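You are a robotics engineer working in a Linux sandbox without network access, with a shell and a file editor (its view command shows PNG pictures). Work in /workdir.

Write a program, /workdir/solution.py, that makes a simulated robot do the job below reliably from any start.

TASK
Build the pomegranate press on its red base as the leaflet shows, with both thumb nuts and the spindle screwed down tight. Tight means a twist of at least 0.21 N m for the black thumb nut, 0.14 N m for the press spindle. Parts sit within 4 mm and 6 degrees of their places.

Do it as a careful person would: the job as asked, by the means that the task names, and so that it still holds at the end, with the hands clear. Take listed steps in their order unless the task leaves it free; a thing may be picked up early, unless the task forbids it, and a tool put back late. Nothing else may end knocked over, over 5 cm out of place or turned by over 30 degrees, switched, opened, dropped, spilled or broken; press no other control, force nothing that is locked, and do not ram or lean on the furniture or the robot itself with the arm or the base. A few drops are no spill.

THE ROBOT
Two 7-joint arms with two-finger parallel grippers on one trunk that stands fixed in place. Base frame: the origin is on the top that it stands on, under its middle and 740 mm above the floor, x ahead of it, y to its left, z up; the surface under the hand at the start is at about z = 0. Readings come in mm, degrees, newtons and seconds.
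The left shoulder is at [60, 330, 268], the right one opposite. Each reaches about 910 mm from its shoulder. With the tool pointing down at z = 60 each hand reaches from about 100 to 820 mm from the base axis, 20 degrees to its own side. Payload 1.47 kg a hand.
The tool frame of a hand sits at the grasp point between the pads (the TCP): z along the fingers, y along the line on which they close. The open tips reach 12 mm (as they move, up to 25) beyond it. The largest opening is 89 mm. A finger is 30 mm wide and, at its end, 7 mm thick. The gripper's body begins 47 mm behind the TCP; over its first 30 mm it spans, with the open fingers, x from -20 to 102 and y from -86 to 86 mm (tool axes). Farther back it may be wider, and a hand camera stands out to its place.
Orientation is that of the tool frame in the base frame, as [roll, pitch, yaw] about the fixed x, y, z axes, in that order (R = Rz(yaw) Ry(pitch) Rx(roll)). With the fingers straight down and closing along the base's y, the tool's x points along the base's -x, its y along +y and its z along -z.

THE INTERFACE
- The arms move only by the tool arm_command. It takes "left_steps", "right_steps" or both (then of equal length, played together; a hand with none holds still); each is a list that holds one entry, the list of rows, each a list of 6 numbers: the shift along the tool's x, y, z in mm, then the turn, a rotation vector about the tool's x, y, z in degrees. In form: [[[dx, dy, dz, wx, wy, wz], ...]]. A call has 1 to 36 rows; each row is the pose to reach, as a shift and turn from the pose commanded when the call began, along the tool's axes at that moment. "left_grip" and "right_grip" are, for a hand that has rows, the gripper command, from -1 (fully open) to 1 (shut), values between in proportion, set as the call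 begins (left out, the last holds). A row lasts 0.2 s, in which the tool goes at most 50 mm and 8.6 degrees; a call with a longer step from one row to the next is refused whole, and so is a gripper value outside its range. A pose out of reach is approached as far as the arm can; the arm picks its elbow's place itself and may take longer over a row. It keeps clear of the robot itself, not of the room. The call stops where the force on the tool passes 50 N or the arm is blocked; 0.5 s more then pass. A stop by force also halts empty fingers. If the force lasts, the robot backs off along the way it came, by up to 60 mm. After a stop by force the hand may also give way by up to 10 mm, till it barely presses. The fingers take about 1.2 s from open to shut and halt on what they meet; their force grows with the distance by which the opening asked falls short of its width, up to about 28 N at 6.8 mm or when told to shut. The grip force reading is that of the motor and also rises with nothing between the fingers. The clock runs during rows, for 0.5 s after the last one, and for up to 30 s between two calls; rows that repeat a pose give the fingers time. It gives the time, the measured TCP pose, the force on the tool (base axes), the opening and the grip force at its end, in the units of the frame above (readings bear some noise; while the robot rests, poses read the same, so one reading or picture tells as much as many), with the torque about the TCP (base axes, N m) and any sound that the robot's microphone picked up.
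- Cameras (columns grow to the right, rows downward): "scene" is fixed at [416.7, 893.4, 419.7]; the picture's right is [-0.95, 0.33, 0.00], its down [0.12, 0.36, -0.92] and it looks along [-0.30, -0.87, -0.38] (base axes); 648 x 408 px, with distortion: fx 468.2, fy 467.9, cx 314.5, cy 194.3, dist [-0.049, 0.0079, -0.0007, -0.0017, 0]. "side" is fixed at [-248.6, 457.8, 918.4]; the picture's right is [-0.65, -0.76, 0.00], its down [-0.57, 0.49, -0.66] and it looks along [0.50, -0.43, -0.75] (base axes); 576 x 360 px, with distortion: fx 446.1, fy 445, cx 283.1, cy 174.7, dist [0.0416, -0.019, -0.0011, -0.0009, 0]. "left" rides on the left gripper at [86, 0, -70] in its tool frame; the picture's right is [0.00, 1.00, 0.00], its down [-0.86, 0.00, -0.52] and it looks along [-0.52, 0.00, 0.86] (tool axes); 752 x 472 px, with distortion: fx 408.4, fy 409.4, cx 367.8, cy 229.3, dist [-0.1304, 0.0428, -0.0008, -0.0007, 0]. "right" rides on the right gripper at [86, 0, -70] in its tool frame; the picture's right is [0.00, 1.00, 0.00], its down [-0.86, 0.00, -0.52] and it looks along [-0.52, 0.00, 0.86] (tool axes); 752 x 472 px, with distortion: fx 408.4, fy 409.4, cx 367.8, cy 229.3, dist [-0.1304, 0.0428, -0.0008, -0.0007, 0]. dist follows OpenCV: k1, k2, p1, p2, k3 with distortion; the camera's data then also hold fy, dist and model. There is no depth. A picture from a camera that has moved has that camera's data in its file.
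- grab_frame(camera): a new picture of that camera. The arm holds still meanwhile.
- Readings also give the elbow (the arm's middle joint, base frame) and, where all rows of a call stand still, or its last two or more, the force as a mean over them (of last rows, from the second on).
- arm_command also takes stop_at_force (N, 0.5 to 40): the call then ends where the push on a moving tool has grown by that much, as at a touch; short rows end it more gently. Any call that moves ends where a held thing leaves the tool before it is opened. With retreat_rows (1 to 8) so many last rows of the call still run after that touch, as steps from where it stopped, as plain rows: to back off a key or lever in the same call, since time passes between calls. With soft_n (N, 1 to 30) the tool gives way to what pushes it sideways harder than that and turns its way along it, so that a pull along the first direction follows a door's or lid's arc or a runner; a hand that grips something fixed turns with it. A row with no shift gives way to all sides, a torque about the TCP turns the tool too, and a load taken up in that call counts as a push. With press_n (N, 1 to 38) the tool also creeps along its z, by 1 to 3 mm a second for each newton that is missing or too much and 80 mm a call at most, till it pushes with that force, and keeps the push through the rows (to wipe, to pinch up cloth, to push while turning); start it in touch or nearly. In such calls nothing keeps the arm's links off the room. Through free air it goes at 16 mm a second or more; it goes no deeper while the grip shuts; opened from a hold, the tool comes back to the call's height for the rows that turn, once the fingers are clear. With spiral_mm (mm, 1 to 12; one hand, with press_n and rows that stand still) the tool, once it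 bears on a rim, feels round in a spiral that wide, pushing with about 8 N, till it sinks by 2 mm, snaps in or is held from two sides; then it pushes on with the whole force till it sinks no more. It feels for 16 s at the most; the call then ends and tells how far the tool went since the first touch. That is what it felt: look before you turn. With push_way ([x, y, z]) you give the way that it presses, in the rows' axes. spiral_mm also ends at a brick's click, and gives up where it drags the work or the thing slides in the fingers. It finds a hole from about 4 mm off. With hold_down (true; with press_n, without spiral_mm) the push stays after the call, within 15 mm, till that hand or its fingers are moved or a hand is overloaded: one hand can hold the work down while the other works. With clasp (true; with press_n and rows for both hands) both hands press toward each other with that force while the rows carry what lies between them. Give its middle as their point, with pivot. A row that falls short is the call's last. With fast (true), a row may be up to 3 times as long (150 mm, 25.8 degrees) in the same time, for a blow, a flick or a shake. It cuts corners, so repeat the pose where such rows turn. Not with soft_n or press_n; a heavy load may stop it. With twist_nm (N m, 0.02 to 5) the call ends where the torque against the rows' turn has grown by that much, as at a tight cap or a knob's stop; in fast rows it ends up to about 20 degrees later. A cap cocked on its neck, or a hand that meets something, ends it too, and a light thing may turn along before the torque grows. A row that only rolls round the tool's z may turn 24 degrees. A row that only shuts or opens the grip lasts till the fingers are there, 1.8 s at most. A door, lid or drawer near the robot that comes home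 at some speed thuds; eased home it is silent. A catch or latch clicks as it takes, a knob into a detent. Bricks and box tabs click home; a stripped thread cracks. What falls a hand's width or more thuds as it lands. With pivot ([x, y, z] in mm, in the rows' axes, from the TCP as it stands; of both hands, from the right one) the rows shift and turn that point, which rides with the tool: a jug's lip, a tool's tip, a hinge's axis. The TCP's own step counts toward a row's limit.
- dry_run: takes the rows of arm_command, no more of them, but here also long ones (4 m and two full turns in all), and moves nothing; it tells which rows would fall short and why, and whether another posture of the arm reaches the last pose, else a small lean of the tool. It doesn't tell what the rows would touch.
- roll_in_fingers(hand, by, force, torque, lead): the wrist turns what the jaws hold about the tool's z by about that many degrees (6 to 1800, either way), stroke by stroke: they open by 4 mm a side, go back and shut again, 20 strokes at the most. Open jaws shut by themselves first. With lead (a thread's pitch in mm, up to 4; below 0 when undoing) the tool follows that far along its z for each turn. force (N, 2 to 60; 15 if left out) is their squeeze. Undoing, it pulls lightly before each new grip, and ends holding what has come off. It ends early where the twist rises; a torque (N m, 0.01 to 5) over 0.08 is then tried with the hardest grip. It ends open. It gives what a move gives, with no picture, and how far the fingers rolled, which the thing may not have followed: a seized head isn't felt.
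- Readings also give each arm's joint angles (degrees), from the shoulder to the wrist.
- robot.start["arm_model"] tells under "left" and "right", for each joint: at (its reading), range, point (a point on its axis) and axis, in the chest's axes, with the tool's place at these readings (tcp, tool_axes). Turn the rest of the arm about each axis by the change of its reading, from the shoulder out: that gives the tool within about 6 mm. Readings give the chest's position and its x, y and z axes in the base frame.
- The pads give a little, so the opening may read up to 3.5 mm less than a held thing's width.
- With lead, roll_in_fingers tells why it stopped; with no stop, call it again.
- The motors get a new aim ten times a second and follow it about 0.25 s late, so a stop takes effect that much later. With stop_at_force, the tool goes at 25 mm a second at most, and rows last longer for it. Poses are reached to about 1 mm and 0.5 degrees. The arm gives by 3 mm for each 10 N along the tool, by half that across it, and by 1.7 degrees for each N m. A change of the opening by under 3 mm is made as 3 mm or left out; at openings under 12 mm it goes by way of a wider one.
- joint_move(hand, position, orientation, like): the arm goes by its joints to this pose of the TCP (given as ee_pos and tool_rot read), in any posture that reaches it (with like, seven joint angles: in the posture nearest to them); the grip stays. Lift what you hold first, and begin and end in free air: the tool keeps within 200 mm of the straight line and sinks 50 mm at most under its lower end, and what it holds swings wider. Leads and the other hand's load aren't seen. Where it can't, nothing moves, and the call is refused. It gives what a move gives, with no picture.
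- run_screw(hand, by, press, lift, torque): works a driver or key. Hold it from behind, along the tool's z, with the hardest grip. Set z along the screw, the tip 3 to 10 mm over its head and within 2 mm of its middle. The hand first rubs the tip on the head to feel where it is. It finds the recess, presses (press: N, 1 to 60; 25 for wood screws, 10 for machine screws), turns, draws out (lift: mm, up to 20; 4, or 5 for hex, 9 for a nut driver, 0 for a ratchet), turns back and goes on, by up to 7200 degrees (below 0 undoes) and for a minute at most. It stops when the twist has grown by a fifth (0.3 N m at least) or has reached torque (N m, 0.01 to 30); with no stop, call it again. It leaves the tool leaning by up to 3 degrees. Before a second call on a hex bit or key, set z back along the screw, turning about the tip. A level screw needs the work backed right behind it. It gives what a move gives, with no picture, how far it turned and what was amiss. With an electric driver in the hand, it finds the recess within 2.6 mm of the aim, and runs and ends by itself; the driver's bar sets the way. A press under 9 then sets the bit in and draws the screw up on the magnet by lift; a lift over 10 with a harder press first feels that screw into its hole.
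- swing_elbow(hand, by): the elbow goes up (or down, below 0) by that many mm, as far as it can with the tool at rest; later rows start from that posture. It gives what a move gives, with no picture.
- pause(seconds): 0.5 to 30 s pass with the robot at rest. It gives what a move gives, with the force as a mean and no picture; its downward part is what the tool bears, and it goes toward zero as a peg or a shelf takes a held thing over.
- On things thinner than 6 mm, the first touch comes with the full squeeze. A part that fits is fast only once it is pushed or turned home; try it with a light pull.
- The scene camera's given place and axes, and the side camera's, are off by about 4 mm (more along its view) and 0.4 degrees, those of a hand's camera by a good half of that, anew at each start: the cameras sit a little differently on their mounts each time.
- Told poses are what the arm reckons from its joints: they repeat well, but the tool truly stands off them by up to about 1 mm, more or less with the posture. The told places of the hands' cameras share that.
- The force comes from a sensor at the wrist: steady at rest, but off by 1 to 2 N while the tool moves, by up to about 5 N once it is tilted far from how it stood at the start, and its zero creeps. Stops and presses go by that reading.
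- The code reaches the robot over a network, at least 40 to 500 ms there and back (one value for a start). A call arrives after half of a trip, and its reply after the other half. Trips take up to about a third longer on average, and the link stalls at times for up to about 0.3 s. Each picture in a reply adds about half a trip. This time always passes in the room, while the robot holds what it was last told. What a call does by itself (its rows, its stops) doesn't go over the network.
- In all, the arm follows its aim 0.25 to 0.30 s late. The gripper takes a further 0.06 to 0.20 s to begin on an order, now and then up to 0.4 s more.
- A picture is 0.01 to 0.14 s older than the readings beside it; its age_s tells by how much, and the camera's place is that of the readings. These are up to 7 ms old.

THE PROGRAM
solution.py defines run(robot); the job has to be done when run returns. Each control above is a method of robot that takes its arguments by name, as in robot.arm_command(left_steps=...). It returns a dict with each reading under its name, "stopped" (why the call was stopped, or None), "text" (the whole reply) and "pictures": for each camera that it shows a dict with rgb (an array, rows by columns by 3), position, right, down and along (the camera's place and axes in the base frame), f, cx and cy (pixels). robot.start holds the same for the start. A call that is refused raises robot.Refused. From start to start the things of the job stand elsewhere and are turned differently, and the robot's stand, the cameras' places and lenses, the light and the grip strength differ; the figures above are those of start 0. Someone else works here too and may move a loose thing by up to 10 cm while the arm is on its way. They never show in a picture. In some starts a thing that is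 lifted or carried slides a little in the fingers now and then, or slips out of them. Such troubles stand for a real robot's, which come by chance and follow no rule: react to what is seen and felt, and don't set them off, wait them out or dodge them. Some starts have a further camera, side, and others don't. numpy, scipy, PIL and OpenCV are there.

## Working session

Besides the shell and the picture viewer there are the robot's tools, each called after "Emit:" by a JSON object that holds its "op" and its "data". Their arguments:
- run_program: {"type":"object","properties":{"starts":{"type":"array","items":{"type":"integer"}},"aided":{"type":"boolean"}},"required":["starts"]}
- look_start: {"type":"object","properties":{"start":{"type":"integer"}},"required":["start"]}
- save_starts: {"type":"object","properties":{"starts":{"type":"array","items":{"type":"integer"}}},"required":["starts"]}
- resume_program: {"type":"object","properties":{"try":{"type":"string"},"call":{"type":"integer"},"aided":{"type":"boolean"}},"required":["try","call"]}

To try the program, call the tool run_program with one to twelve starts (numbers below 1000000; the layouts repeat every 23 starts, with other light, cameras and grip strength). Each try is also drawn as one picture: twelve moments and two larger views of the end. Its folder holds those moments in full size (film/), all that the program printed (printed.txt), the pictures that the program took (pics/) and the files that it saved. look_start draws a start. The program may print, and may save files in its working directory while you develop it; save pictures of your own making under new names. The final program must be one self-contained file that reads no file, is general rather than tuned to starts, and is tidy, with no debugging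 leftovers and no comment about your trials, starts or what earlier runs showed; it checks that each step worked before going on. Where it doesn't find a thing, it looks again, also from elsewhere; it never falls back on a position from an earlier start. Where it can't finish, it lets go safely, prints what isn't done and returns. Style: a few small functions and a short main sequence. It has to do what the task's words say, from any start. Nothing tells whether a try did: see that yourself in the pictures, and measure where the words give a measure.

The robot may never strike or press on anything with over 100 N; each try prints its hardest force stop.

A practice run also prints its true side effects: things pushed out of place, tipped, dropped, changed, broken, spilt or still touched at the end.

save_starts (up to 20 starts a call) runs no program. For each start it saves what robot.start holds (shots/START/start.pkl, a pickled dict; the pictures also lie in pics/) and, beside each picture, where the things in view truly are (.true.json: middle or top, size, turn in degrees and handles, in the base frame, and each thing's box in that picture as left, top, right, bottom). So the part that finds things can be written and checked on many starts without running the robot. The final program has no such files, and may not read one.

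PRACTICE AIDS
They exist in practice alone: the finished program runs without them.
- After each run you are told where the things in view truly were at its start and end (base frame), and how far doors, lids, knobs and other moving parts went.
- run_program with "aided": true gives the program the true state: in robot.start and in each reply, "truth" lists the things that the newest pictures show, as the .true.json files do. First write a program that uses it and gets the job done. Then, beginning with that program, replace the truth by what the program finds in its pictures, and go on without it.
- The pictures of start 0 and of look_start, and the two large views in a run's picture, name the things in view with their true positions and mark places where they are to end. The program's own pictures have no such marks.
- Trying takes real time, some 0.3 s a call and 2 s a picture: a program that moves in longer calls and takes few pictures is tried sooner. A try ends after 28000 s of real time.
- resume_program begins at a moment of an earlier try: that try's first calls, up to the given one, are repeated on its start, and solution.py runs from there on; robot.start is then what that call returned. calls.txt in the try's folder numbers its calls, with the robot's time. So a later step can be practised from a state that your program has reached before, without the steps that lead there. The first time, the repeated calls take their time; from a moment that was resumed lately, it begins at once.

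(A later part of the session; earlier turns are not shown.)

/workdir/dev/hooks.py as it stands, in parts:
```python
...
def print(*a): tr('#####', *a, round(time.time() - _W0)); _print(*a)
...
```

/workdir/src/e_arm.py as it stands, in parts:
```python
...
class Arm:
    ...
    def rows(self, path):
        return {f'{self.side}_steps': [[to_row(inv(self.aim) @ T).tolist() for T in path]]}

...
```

View /workdir/runs/033_start121/film.png

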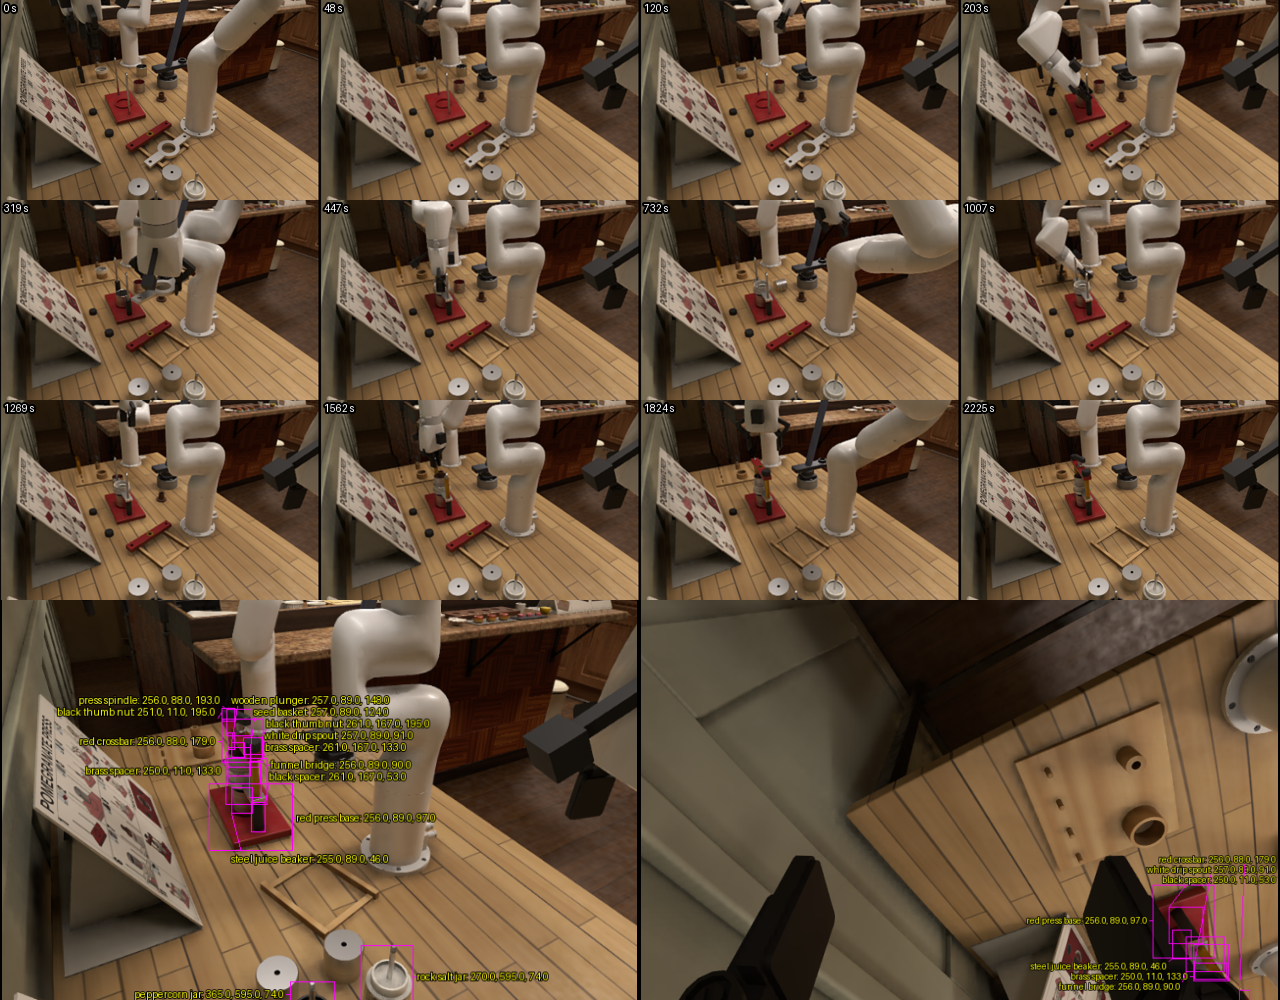

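```bash
cd /workdir; ls runs/033_start121 runs/033_start121/film; cat runs/033_start121/printed.txt | tail -5; cmp solution.py runs/033_start121/solution.py && echo same; cp -r src src_033; cp solution.py solution_033.bak; cat src/c_vision.py src/d_search.py
```

```text
runs/033_start121:
calls.txt
film
film.png
pics
printed.txt
solution.py

runs/033_start121/film:
00_0s.png
01_48s.png
02_120s.png
03_203s.png
04_319s.png
05_447s.png
06_732s.png
07_1007s.png
08_1269s.png
09_1562s.png
10_1824s.png
11_2225s.png
crossbar: in place
thumb nut: in place
thumb nut: in place
spindle: in place
The press is built.
same


# ---------------------------------------------------------------- vision

SEEN = .38      # the share of a thing's edges that must show for it to count as there
SURE = .52      # the same where it may lie anyhow
CELL = 1.25
TABLE_X, TABLE_Y = np.arange(-160, 620, CELL), np.arange(-520, 640, CELL)


def carried(T, edges):
    return np.c_[apply(T, edges[:, :3]), edges[:, 3:] @ T[:3, :3].T]


class View:
    """A picture from a hand camera."""

    def __init__(self, picture, hand, mount, opening):
        self.lens, self.hand, self.wood = picture, hand, None
        self.camera = hand @ mount
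        self.eye = self.camera[:3, 3]
        self.image = cv2.GaussianBlur(picture['rgb'].astype(np.float32), (0, 0), .7)
        self.free = np.pad(np.ones(np.subtract(self.image.shape[:2], 8), np.uint8), 4)
        for box in finger_boxes(opening) if opening else ():
            corners = np.array(np.meshgrid(*box.reshape(3, 2))).reshape(3, -1).T
            cv2.fillConvexPoly(self.free, cv2.convexHull(self.pixels(apply(hand, corners)).astype(np.int32)), 0)

    def pixels(self, points):
        local = apply(inv(self.camera), points)
        x, y = np.moveaxis(local[..., :2] / np.maximum(local[..., 2:], 1), -1, 0)
        k1, k2, p1, p2, k3 = self.lens['dist']
        r = np.minimum(x * x + y * y, 3)
        bend = 1 + r * (k1 + r * (k2 + r * k3))
        u = self.lens['cx'] + self.lens['f'] * (x * bend + 2 * p1 * x * y + p2 * (r + 2 * x * x))
        v = self.lens['cy'] + self.lens['fy'] * (y * bend + 2 * p2 * x * y + p1 * (r + 2 * y * y))
        return np.stack([u, v], -1).clip(-1e4, 1e4)

    def edge_pixels(self, edges):
        """Where edge points show in the picture, and the way across the edge there."""
        at = self.pixels(edges[..., :3])
        across = (self.pixels(edges[..., :3] + .1 * edges[..., 3:]) - at)[..., ::-1] * (1, -1)
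        return at, across / (norm(across, axis=-1, keepdims=True) + 1e-9)

    def shows(self, points):
        return sample(self.free, self.pixels(points), cv2.INTER_NEAREST) > 0

    def table_colour(self):
        points = np.mgrid[100:420:8, -400:450:8, 0:1].reshape(3, -1).T
        return np.median(sample(self.image, self.pixels(points[self.shows(points)])), 0) + 2

    def tones(self, image):
        """Redness, blueness and lightness of colours from this picture."""
        return cv2.transform(cv2.log((image + 2) / self.wood), np.array([(1., -1, 0), (0, -1, 1), (0, 1, 0)]))

    def tones_at(self, points, hiding=()):
        """The tones where these points show; NaN where they are out of view or one of the things shows."""
        at, free = self.pixels(points), self.free.copy()
        for thing in hiding:
            cv2.fillConvexPoly(free, cv2.convexHull(self.pixels(apply(thing.pose, thing.shape.corners)).astype(int)), 0)
        tones = self.tones(sample(cv2.GaussianBlur(self.image, (0, 0), 2), at, cv2.INTER_LINEAR))
        return np.where(sample(free, at, cv2.INTER_NEAREST)[..., None], tones, np.nan)

    def nearest_edges(self, at, across, reach):
        """For each pixel, the offset of the best edge across it, and how distinct that edge is (0 to 1)."""
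        steps = np.arange(-reach - 1, reach + 1.01, .25)
        line = at[:, None] + steps[:, None] * across[:, None]
        along = across[:, None, ::-1] * (1, -1)
        before, middle, after = (sample(self.image, line + k * along) for k in (-1, 0, 1))
        profile = (before + middle + after) / 3
        slope = norm(profile[:, 4:] - profile[:, :-4], axis=2)
        peak = (slope[:, 1:-1] >= slope[:, 2:]) & (slope[:, 1:-1] > slope[:, :-2])
        k = np.argmax(peak * slope[:, 1:-1] * np.exp(-(steps[3:-3] / reach) ** 2), 1)
        i = np.arange(len(k))
        left, top, right = slope[i, k], slope[i, k + 1], slope[i, k + 2]
        offset = steps[k + 3] + .125 * (left - right) / np.minimum(left - 2 * top + right, -1e-6)
        askew = norm((after - before)[i, k + 3], axis=1)
        return offset.clip(-reach, reach), peak[i, k] * top ** 2 / (top ** 2 + askew ** 2 + 16)


def sample(image, at, method=cv2.INTER_CUBIC):
    if not at.size:
        return np.zeros(at.shape[:-1] + image.shape[2:])
    rows = at.astype(np.float32).reshape(len(at), -1, 2)
    chunks = [cv2.remap(image, rows[i:i + 30000], None, method) for i in range(0, len(rows), 30000)]
    return np.concatenate(chunks).reshape(at.shape[:-1] + image.shape[2:])


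def has_colour(tones, colour):
    low, high = COLOURS[colour]
    return ((low <= tones) & (tones <= high)).all(-1)


def seen_edges(view, shape, T, others=()):
    """The edges of a shape at pose T that neither the fingers nor the other things hide."""
    edges = shape.outline(apply(inv(T), view.eye))
    points = apply(T, edges[:, :3])
    seen = view.shows(points)
    lines = sight_lines(points, view.eye, 300)
    for other in others:
        seen &= ~other.shape.contains(apply(inv(other.pose), lines), -.5).any(1)
    return edges[seen]


def fit(views, edges_of, guess, spread, reaches):
    """Moves a pose until its edges lie on those in the pictures.

    spread tells how far the guess may be off, as a shift and turn along its own axes.
    Returns the pose and the share of the edges that the pictures bear out.
    """
    T, prior = guess, np.diag(1 / np.square(spread))
    for reach in reaches:
        found = []
        for view in views:
            edges = edges_of(view, T)
            if len(edges):
                at, across = view.edge_pixels(carried(T, edges))
                slopes = [((view.pixels(apply(T @ from_row(d / 1000), edges[:, :3])) - at) * across).sum(1) * 1000
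                          for d in np.eye(6)]
                found.append(np.column_stack([*view.nearest_edges(at, across, reach), *slopes]))
        if sum(map(len, found)) < 15:
            return guess, 0
        found = np.vstack(found)
        offset, strength, J, step = found[:, 0], found[:, 1], found[:, 2:], np.zeros(6)
        for _ in range(6):
            weight = strength / (1 + ((offset - J @ step) * 4 / reach) ** 2)
            step = np.linalg.solve(J.T @ (J * weight[:, None]) + prior,
                                   J.T @ (weight * offset) - prior @ to_row(inv(guess) @ T))
        T = T @ from_row(step)
    return T, np.mean(strength * (abs(offset - J @ step) < 1.2))


def camera_mount(picture, opening):
    """The camera's true place on the hand, from where the open fingers show."""
    view = View(picture, np.eye(4), CAMERA, 0)
    edges = carried(inv(CAMERA), finger_edges(opening))
    T, _ = fit([view], lambda *_: edges, CAMERA, (3, 3, 3, .3, .3, .3), (25, 20, 12, 8, 4, 2, 2))
    return CAMERA @ inv(T) @ CAMERA


def edge_directions(image, blur):
    """The doubled angle of the edge at each pixel, as a vector that is about 1 long on clear edges."""
    x, y = cv2.Sobel(image, -1, 1, 0, scale=.125), cv2.Sobel(image, -1, 0, 1, scale=.125)
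    xx, yy, xy = (cv2.GaussianBlur(cv2.transform(a, np.ones((1, 3))), (0, 0), blur) for a in (x * x, y * y, x * y))
    return np.dstack([xx - yy, 2 * xy]) / (xx + yy + 12 / blur)[..., None]


def doubled(across):
    x, y = np.moveaxis(across, -1, 0)
    return np.stack([x * x - y * y, 2 * x * y], -1)


def correlate(plane, edges, weights):
    """The weighted mean of a map over the given edge points, for every place that they can be shifted to."""
    cells = np.round(edges[:, 1::-1] / CELL).astype(int)
    half = abs(cells).max()
    kernel = np.zeros((2 * half + 1,) * 2)
    np.add.at(kernel, tuple((cells + half).T), weights / len(edges))
    return cv2.filter2D(np.float32(plane), -1, kernel)


def map_from_above(views, shape):
    """Edge directions and the shape's colour over the table, at the height of the shape's top face."""
    x, y = (axis.reshape(-1, 8).mean(1) for axis in (TABLE_X, TABLE_Y))
    grid = np.dstack(np.broadcast_arrays(x, y[:, None], shape.stands_at + shape.patch[1]))
    total = 0
    for view in views:
        at = cv2.resize(np.float32(view.pixels(grid)), None, fx=8, fy=8)
        seen, image = sample(view.free, at, cv2.INTER_NEAREST), sample(view.image, at, cv2.INTER_LINEAR)
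        coloured = has_colour(view.tones(image), shape.colour)
        total = total + np.dstack([edge_directions(image, .7), coloured, seen]) * seen[..., None]
    return total[..., :2] / (total[..., 3:] + .01), total[..., 2] / (total[..., 3] + .01)


def match_from_above(views, shape):
    """For each place on the table, how well the shape's top face matches the pictures there, and at which yaw."""
    directions, coloured = map_from_above(views, shape)
    top = shape.outline(np.array([0, .1, 1e4]))
    top = top[abs(top[:, 2] - shape.patch[1]) < 5]
    best, best_yaw = np.zeros((2, *coloured.shape), np.float32)
    for yaw in np.arange(-180, 0, 200 / shape.slabs[0][0] if shape.slabs else 180):
        edges = carried(pose(yaw=yaw), top)
        score = sum(correlate(directions[..., i], edges, -doubled(edges[:, 3:5])[:, i]) for i in (0, 1))
        best_yaw[score > best] = yaw
        best = np.maximum(best, score)
    within = correlate(coloured, circle(0, *shape.patch), 1)
    around = correlate(coloured, circle(0, norm(top[:, :2], axis=1).max() + 8, 0), 1)
    return best * np.minimum(within / .6, 1) * (1 - around / 2), best_yaw


def find(views, shape, how_many, known):
    """Up to so many things of this shape that stand upright somewhere clear of the known ones."""
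    score, yaw = match_from_above(views, shape)
    found, tried = [], [thing.pose for thing in known]
    while len(found) < how_many:
        for T in tried:
            score[np.hypot(TABLE_X - T[0, 3], TABLE_Y[:, None] - T[1, 3]) < 24] = 0
        row, column = np.unravel_index(score.argmax(), score.shape)
        if score[row, column] < .45:
            break
        tried.append(pose(TABLE_X[column], TABLE_Y[row], shape.stands_at, yaw=yaw[row, column]))
        T, quality = fit_resting(views, shape, tried[-1], known)
        if quality > SEEN:
            found.append(Thing(shape, T))
    return found


def novelty(views, earlier, shape, grid, known):
    """For each point of a grid, how surely it shows something new, of the shape's colour at best (0 to 1)."""
    before = np.array([np.zeros(grid.shape), *(view.tones_at(grid) for view in earlier)])
    now = np.array([view.tones_at(grid, known) for view in views])
    gaps = np.fmin.reduce(norm((now[:, None] - before) * (1, 1, .25), axis=4), 1)
    votes = (gaps > .13) * (.5 + .5 * has_colour(now, shape.sides or shape.colour))
    return votes.sum(0) / (np.isfinite(gaps).sum(0) + .5)


def changed_spots(views, earlier, shape, known):
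    """The places that look different from earlier, those of the shape's colour first."""
    x, y = np.mgrid[-150:560:5, -420:560:5]
    share = np.max([novelty(views, earlier, shape, np.dstack([x, y, z + 0 * x]), known) for z in (12, 35)], 0)
    score = cv2.GaussianBlur(share ** 2, (0, 0), np.ptp(shape.corners, axis=0).max() / 25)
    while score.max() > .06:
        spot = x.flat[score.argmax()], y.flat[score.argmax()]
        score[np.hypot(x - spot[0], y - spot[1]) < 45] = 0
        yield pose(*spot)


def attitudes(shape):
    """Ways that a dropped part may lie, in groups that are tipped alike."""
    tips, yaws = ((0, 12, 24), range(0, 360, 6)) if shape in BARS else (range(0, 181, 15), range(0, 360, 12))
    for tip in tips:
        spins = range(0, 180, 45) if shape.slabs and tip % 180 else (0,)
        yield [pose(pitch=tip, yaw=yaw) @ pose(yaw=spin) for spin in spins
               for yaw in (yaws if tip % 180 or shape.slabs else (0,))]


def likely_poses(views, shape, spot):
    """The poses near a spot in which the shape's outline matches the pictures best, two for each tilt."""
    shifts = np.mgrid[-33:34:3, -33:34:3, 0:21:10].reshape(3, -1).T
    middle = (*spot[:2, 3], 20)
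    maps = [np.dstack([edge_directions(view.image, 2), has_colour(view.tones(view.image), shape.sides or shape.colour)])
            * view.free[..., None] for view in views]
    offsets = [(view.pixels(middle + shifts) - view.pixels(np.array(middle)))[:, None] for view in views]

    def match(attitude):
        T, score = pose(*spot[:2, 3]) @ shape.lying(attitude), 0
        for view, image, offset in zip(views, maps, offsets):
            edges = shape.outline(apply(inv(T), view.eye))
            at, across = view.edge_pixels(carried(T, edges[::len(edges) // 50 + 1]))
            on, within = (sample(image, offset + p, cv2.INTER_NEAREST) for p in (at, .75 * at + .25 * at.mean(0)))
            score += (on[..., :2] * doubled(across)).sum(2).mean(1) * (1 + within[..., 2].mean(1))
        return score.max(), pose(*shifts[score.argmax()]) @ T

    return [T for group in attitudes(shape) for _, T in sorted(map(match, group), key=lambda m: -m[0])[:2]]


def looks_like_top(view, shape, T):
    """Above 0 if a part's top shows where it would at pose T, below 0 if something else does."""
    eye = apply(inv(T), view.eye)
    if shape.bore and len(shape.floor(eye)) > 15:
        offset, strength = view.nearest_edges(*view.edge_pixels(carried(T, shape.floor(eye))), 3)
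        return np.mean(strength * (abs(offset) < 2)) - .4
    if not shape.bore and eye[2] > norm(eye[:2]) / 2:
        tones = view.tones_at(apply(T, circle(0, *shape.patch)[None, :, :3]))
        return has_colour(tones, shape.colour).mean() - has_colour(tones, shape.sides).mean() / 2
    return 0


def fit_dropped(views, shape, spot, others):
    """The pose of a part that lies anyhow near a spot. In doubt, it is level."""
    def fits(guesses):
        return [fit_shape(views, shape, T, (4, 4, 4, tip, tip, 6), others, (reach, 4, 3, 2, 2, 1.5))
                for T in guesses for tip in ((6, .01) if is_level(T) else (6,)) for reach in (3, 7)]

    def merit(fitted):
        T, quality = fitted
        sunk = apply(T, shape.corners)[:, 2].min() < -4
        edges = sum(len(seen_edges(view, shape, T, others)) for view in views)
        return (quality - SEEN + .04 * is_level(T) - .2 * sunk) * edges

    best = max(fits([spot, spot @ shape.flip, *likely_poses(views, shape, spot @ pose(z=shape.height / 2))]), key=merit)
    T, quality = max([best, *fits(raised(best[0], up) for up in (-5, 4, 8, 12))], key=merit)
    if shape.sides and sum(looks_like_top(v, shape, T @ shape.flip) - looks_like_top(v, shape, T) for v in views) > .15:
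        return max(fits([T @ shape.flip]), key=merit)
    return T @ shape.flip if shape in REVERSIBLE and tilt(T) > 90 else T, quality


def fit_shape(views, shape, guess, spread, others, reaches=(8, 5, 3, 2, 1.5)):
    """Like fit, with the spread along level axes."""
    level = pose(*guess[:3, 3], yaw=heading(guess))
    local = inv(level) @ guess
    T, quality = fit(views, lambda view, T: carried(local, seen_edges(view, shape, T @ local, others)), level, spread,
                     reaches)
    return T @ local, quality


def fit_resting(views, shape, guess, others):
    """The pose of a thing that may have been shifted or turned, but not tipped."""
    return fit_shape(views, shape, guess, (3, 3, .7, .01, .01, 3 if shape.slabs or tilt(guess) > 1 else .01), others)


def fit_placed(views, shape, guess, others):
    """The pose of an upright thing whose height is known."""
    return fit_shape(views, shape, guess, (2, 2, .02, .002, .002, .7 if shape.slabs else .002), others)


def fit_held(view, shape, guess, grip):
    """The pose of a held part, which may have slid between the pads or swivelled about the line joining them."""
    local = inv(grip) @ guess

    def refine(start, swivel=3.):
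        spread = (2, .5, 2, .5, swivel, 3 if shape in (BRIDGE, SPINDLE) else .5)
        return fit([view], lambda _, T: carried(local, seen_edges(view, shape, T @ local)), start, spread,
                   (10, 6, 4, 3, 2, 2))

    edges = carried(local, seen_edges(view, shape, guess))[::2]
    slips = [grip @ pose(x, 0, z, pitch=pitch, yaw=yaw) for yaw in ((-6, -3, 0, 3, 6) if shape is BRIDGE else (0,))
             for x in range(-6, 7, 3) for z in range(-6, 10, 3) for pitch in range(-36, 37, 3)]
    at, across = view.edge_pixels(np.array([carried(T, edges) for T in slips]))
    scores = (sample(edge_directions(view.image, 3), at) * doubled(across)).sum(2).mean(1)
    T, quality = refine(grip)
    for start in [raised(grip, -down) for down in (4, 7, 10)] + [slips[k] for k in np.argsort(-scores)[:5]]:
        other, its_quality = refine(start)
        if its_quality > quality + .1:
            T, quality = other, its_quality
    if shape not in BARS and abs(to_row(inv(grip) @ T)[4]) < 2:
        T[:3, :3] = grip[:3, :3]
        T, quality = refine(T, swivel=.02)
    return T @ local, quality
```

```bash
cd /workdir && head -5 runs/033_start121/calls.txt; cut -d' ' -f4- runs/033_start1*/calls.txt | sed -E 's/[0-9.]+/N/g' | sort | uniq -c | sort -rn | head -20; ls runs/033_start121/pics | head -5; ls runs/033_start121/pics | wc -l; cat tmp/mont.py; cat runs/033_start121/pics/$(ls runs/033_start121/pics | grep json | sed -n 30p) | head -c 900
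```

```text
1 5.4 s joint_move
2 10.6 s joint_move
3 11.8 s pause
4 11.9 s grab_frame
5 16.1 s joint_move
   6651 arm_command
   1700 pause
   1700 grab_frame
    880 joint_move
    253 dry_run
     10 swing_elbow
000_left.json
000_left.png
000_right.json
000_right.png
000_scene.json
396
import sys,glob,cv2,numpy as np
run,cols,scale=sys.argv[1],int(sys.argv[2]),float(sys.argv[3]); ims=[]
for n in sys.argv[4:]:
    f=[g for g in glob.glob(f'/workdir/runs/{run}/pics/*.png') if int(g.split('/')[-1].split('_')[0])==int(n)][0]
    im=cv2.resize(cv2.imread(f),None,fx=scale,fy=scale,interpolation=cv2.INTER_AREA); cv2.putText(im,n,(5,20),0,.7,(0,255,255),2); ims.append(im)
while len(ims)%cols: ims.append(ims[0]*0)
cv2.imwrite('/workdir/tmp/a.png',np.vstack([np.hstack(ims[i:i+cols]) for i in range(0,len(ims),cols)]))
{"position": [323.8, -90.7, 298.3], "right": [0.9401, 0.3408, -0.0051], "down": [0.1251, -0.331, 0.9353], "along": [0.3171, -0.8799, -0.3537], "f": 408.4, "cx": 367.8, "cy": 229.3, "fy": 409.4, "dist": [-0.1304, 0.0428, -0.0008, -0.0007, 0], "model": "radial", "age_s": 0.024}
```

```bash
cd /workdir && python3 - <<'E'
import glob,re,json
short={'arm_command':'a','pause':'p','grab_frame':'G','joint_move':'J','dry_run':'d','swing_elbow':'E'}
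for s in range(112,124):
    L=[l.split() for l in open(f'runs/033_start{s}/calls.txt')]
    seq=''.join(short[l[3]] for l in L)
    for m in re.finditer(r'(?:a*J+a*pG){8,}',seq):
        i=m.start()
        if i>5: print(s,'call',i+1,'t',L[i][1],'pic',seq[:i].count('G'),' ...',seq[max(0,i-32):i],'|',seq[i:i+14], 'looks',m.group().count('G'))
E
ls runs/033_start119/pics | sed -n 1,40p | tr '\n' ' '
```

```text
112 call 390 t 743.5 pic 77  ... aaaaaaaaaaJpGJaapGapGapGaaaaapGd | aaaJJpGJpGJpGJ looks 14
114 call 141 t 296.2 pic 28  ... aaaaaaaJapGaJaapGapGapGaaaaapGad | aaaaaaaaJJpGJp looks 11
114 call 453 t 930.8 pic 87  ... apGapGaaaaaaaaaaJapGaJaapGapGapG | aaaaaaaJJpGJpG looks 11
114 call 612 t 1246.7 pic 120  ... GaaaaaJpGJaaapGapGapGaaaaapGdddd | aaaaaJpGJpGJpG looks 14
115 call 405 t 692.1 pic 81  ... aaaaaaaaaaJpGJaapGapGapGaaaaapGd | aaaJJpGJpGJpGJ looks 14
117 call 45 t 107.9 pic 12  ... pGJJpGJpGJapGaJpGJpGJpGJaaapGapG | aaaJJpGJpGJpGJ looks 14
117 call 179 t 394.8 pic 42  ... daapGapGaaaaaaaaaaJpGJaapGapGapG | aaaaaaaJJpGJpG looks 11
119 call 50 t 109.2 pic 13  ... GJpGJapGaJpGJpGJapGaJaaapGapGapG | aaaaaaaaJJpGJp looks 14
119 call 335 t 642.0 pic 69  ... aapGapGaaaaaaaaJapGaJaaapGapGapG | aaaaaaaaaJJpGJ looks 14
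121 call 274 t 494.4 pic 56  ... aapGaaaaaJpGJaaapGapGapGaaaaapGd | aaaaaJJpGJpGJp looks 14
121 call 359 t 701.8 pic 77  ... apGapGaaaaapGadaaEpGapGapGapGaad | aaaaaaaaJJpGJp looks 14
121 call 548 t 1182.2 pic 119  ... aaEpGapGaaaaaaJpGJpGJpGJaaapGapG | aaaJJpGJpGJpGJ looks 14
122 call 263 t 510.1 pic 54  ... daapGapGaaaaaaaaJpGJJpGJaaapGapG | aaaJpGJpGJpGJp looks 14
122 call 371 t 747.1 pic 79  ... aaaaaJpGJJpGJaaapGapGapGaaaaapGd | aaaaaJpGJpGJpG looks 13
122 call 480 t 1024.8 pic 105  ... GaaaaaaaJJpGJpGJpGJpGJaapGapGapG | aaaaaJJpGJpGJp looks 20
123 call 594 t 1047.5 pic 102  ... aaaaaaaaaaaaaaaaaaaaJpGJaaapGapG | aaaJpGJpGJpGJp looks 14
000_left.json 000_left.png 000_right.json 000_right.png 000_scene.json 000_scene.png 000_side.json 000_side.png 006_left.json 006_left.png 010_left.json 010_left.png 014_left.json 014_left.png 017_left.json 017_left.png 022_right.json 022_right.png 026_right.json 026_right.png 031_right.json 031_right.png 036_right.json 036_right.png 039_right.json 039_right.png 044_right.json 044_right.png 053_right.json 053_right.png 056_right.json 056_right.png 060_right.json 060_right.png 075_left.json 075_left.png 078_left.json 078_left.png 082_left.json 082_left.png 
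```

```bash
cd /workdir && cat > tmp/ev.py <<'E'
import sys,glob,cv2,numpy as np
ev=[tuple(map(int,a.split(':'))) for a in sys.argv[1:]]; rows=[]
for s,call in ev:
    fs=sorted((int(g.split('/')[-1].split('_')[0]),g) for g in glob.glob(f'/workdir/runs/033_start{s}/pics/*.png'))
    i=max(k for k,(n,g) in enumerate(fs) if n<call); pick=[i,i+10,i+11]; ims=[]
    for k in pick:
        im=cv2.resize(cv2.imread(fs[k][1]),None,fx=.55,fy=.55,interpolation=cv2.INTER_AREA); cv2.putText(im,f'{s}:{fs[k][0]}',(5,20),0,.6,(0,255,255),2); ims.append(im)
    rows.append(np.hstack(ims))
cv2.imwrite('/workdir/tmp/a.png',np.vstack(rows))
E
python3 tmp/ev.py 114:453 117:179 119:50 119:335
```

```text
(no output)
```

View /workdir/tmp/a.png

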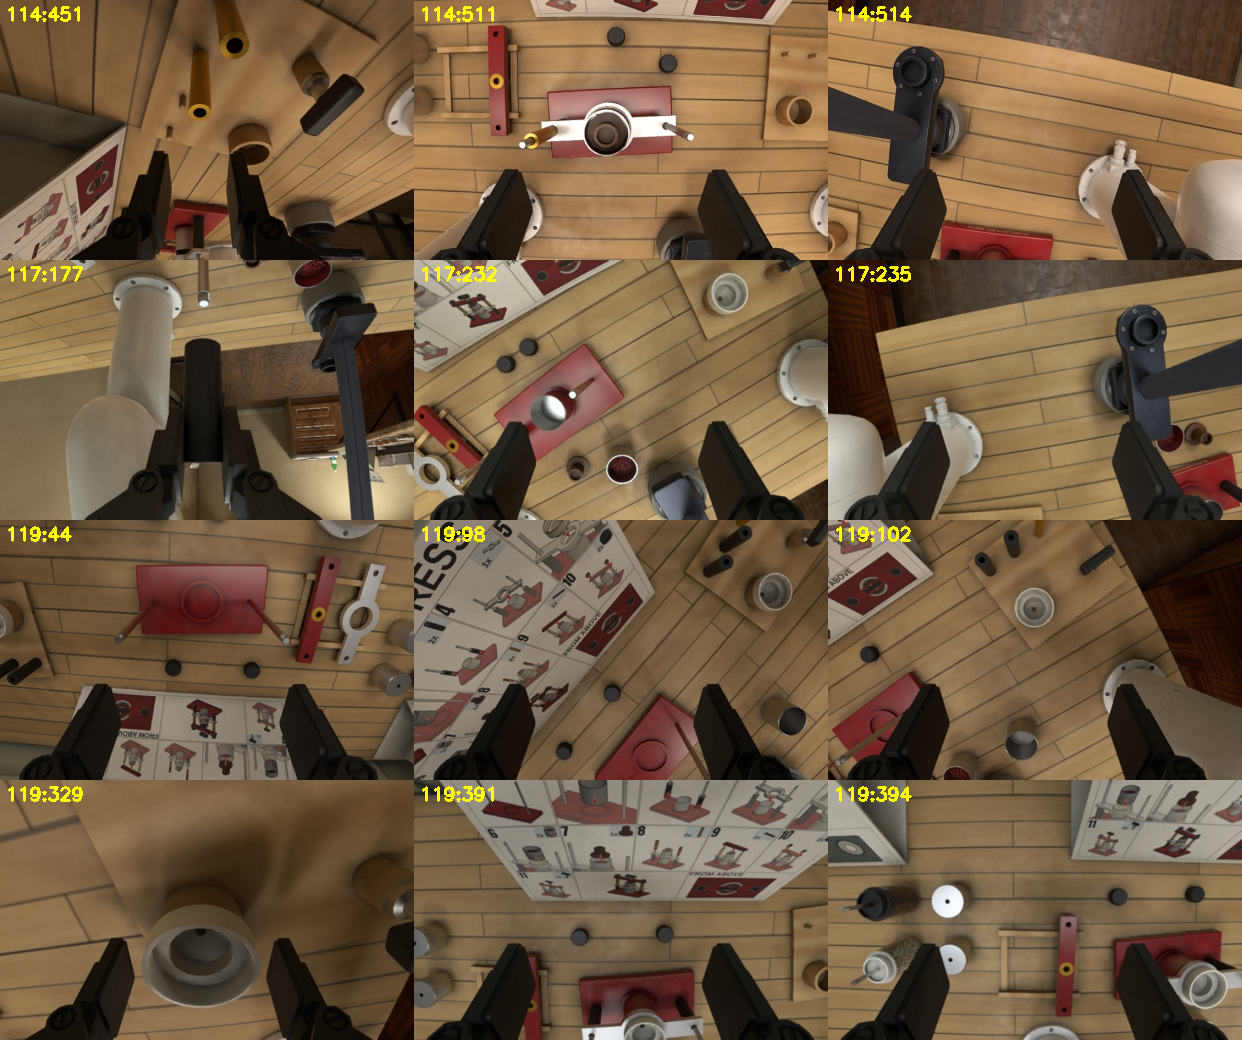

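```bash
cd /workdir && cat > tmp/ev.py <<'E'
import sys,glob,cv2,numpy as np
ev=[tuple(map(int,a.split(':'))) for a in sys.argv[2:]]; rows=[]
for s,n0,last in ev:
    fs=sorted((int(g.split('/')[-1].split('_')[0]),g) for g in glob.glob(f'/workdir/runs/{sys.argv[1]}_start{s}/pics/*.png'))
    fs=[f for f in fs if f[0]]; ims=[]
    for k in n0-1,n0+9,n0+last-1:
        im=cv2.resize(cv2.imread(fs[k][1]),None,fx=.5,fy=.5,interpolation=cv2.INTER_AREA); cv2.putText(im,f'{s}:{fs[k][0]}',(5,20),0,.6,(0,255,255),2); ims.append(im)
    rows.append(np.hstack(ims))
cv2.imwrite('/workdir/tmp/a.png',np.vstack(rows))
E
python3 tmp/ev.py 033 114:87:11 117:42:11 119:13:14 119:69:14
```

```text
(no output)
```

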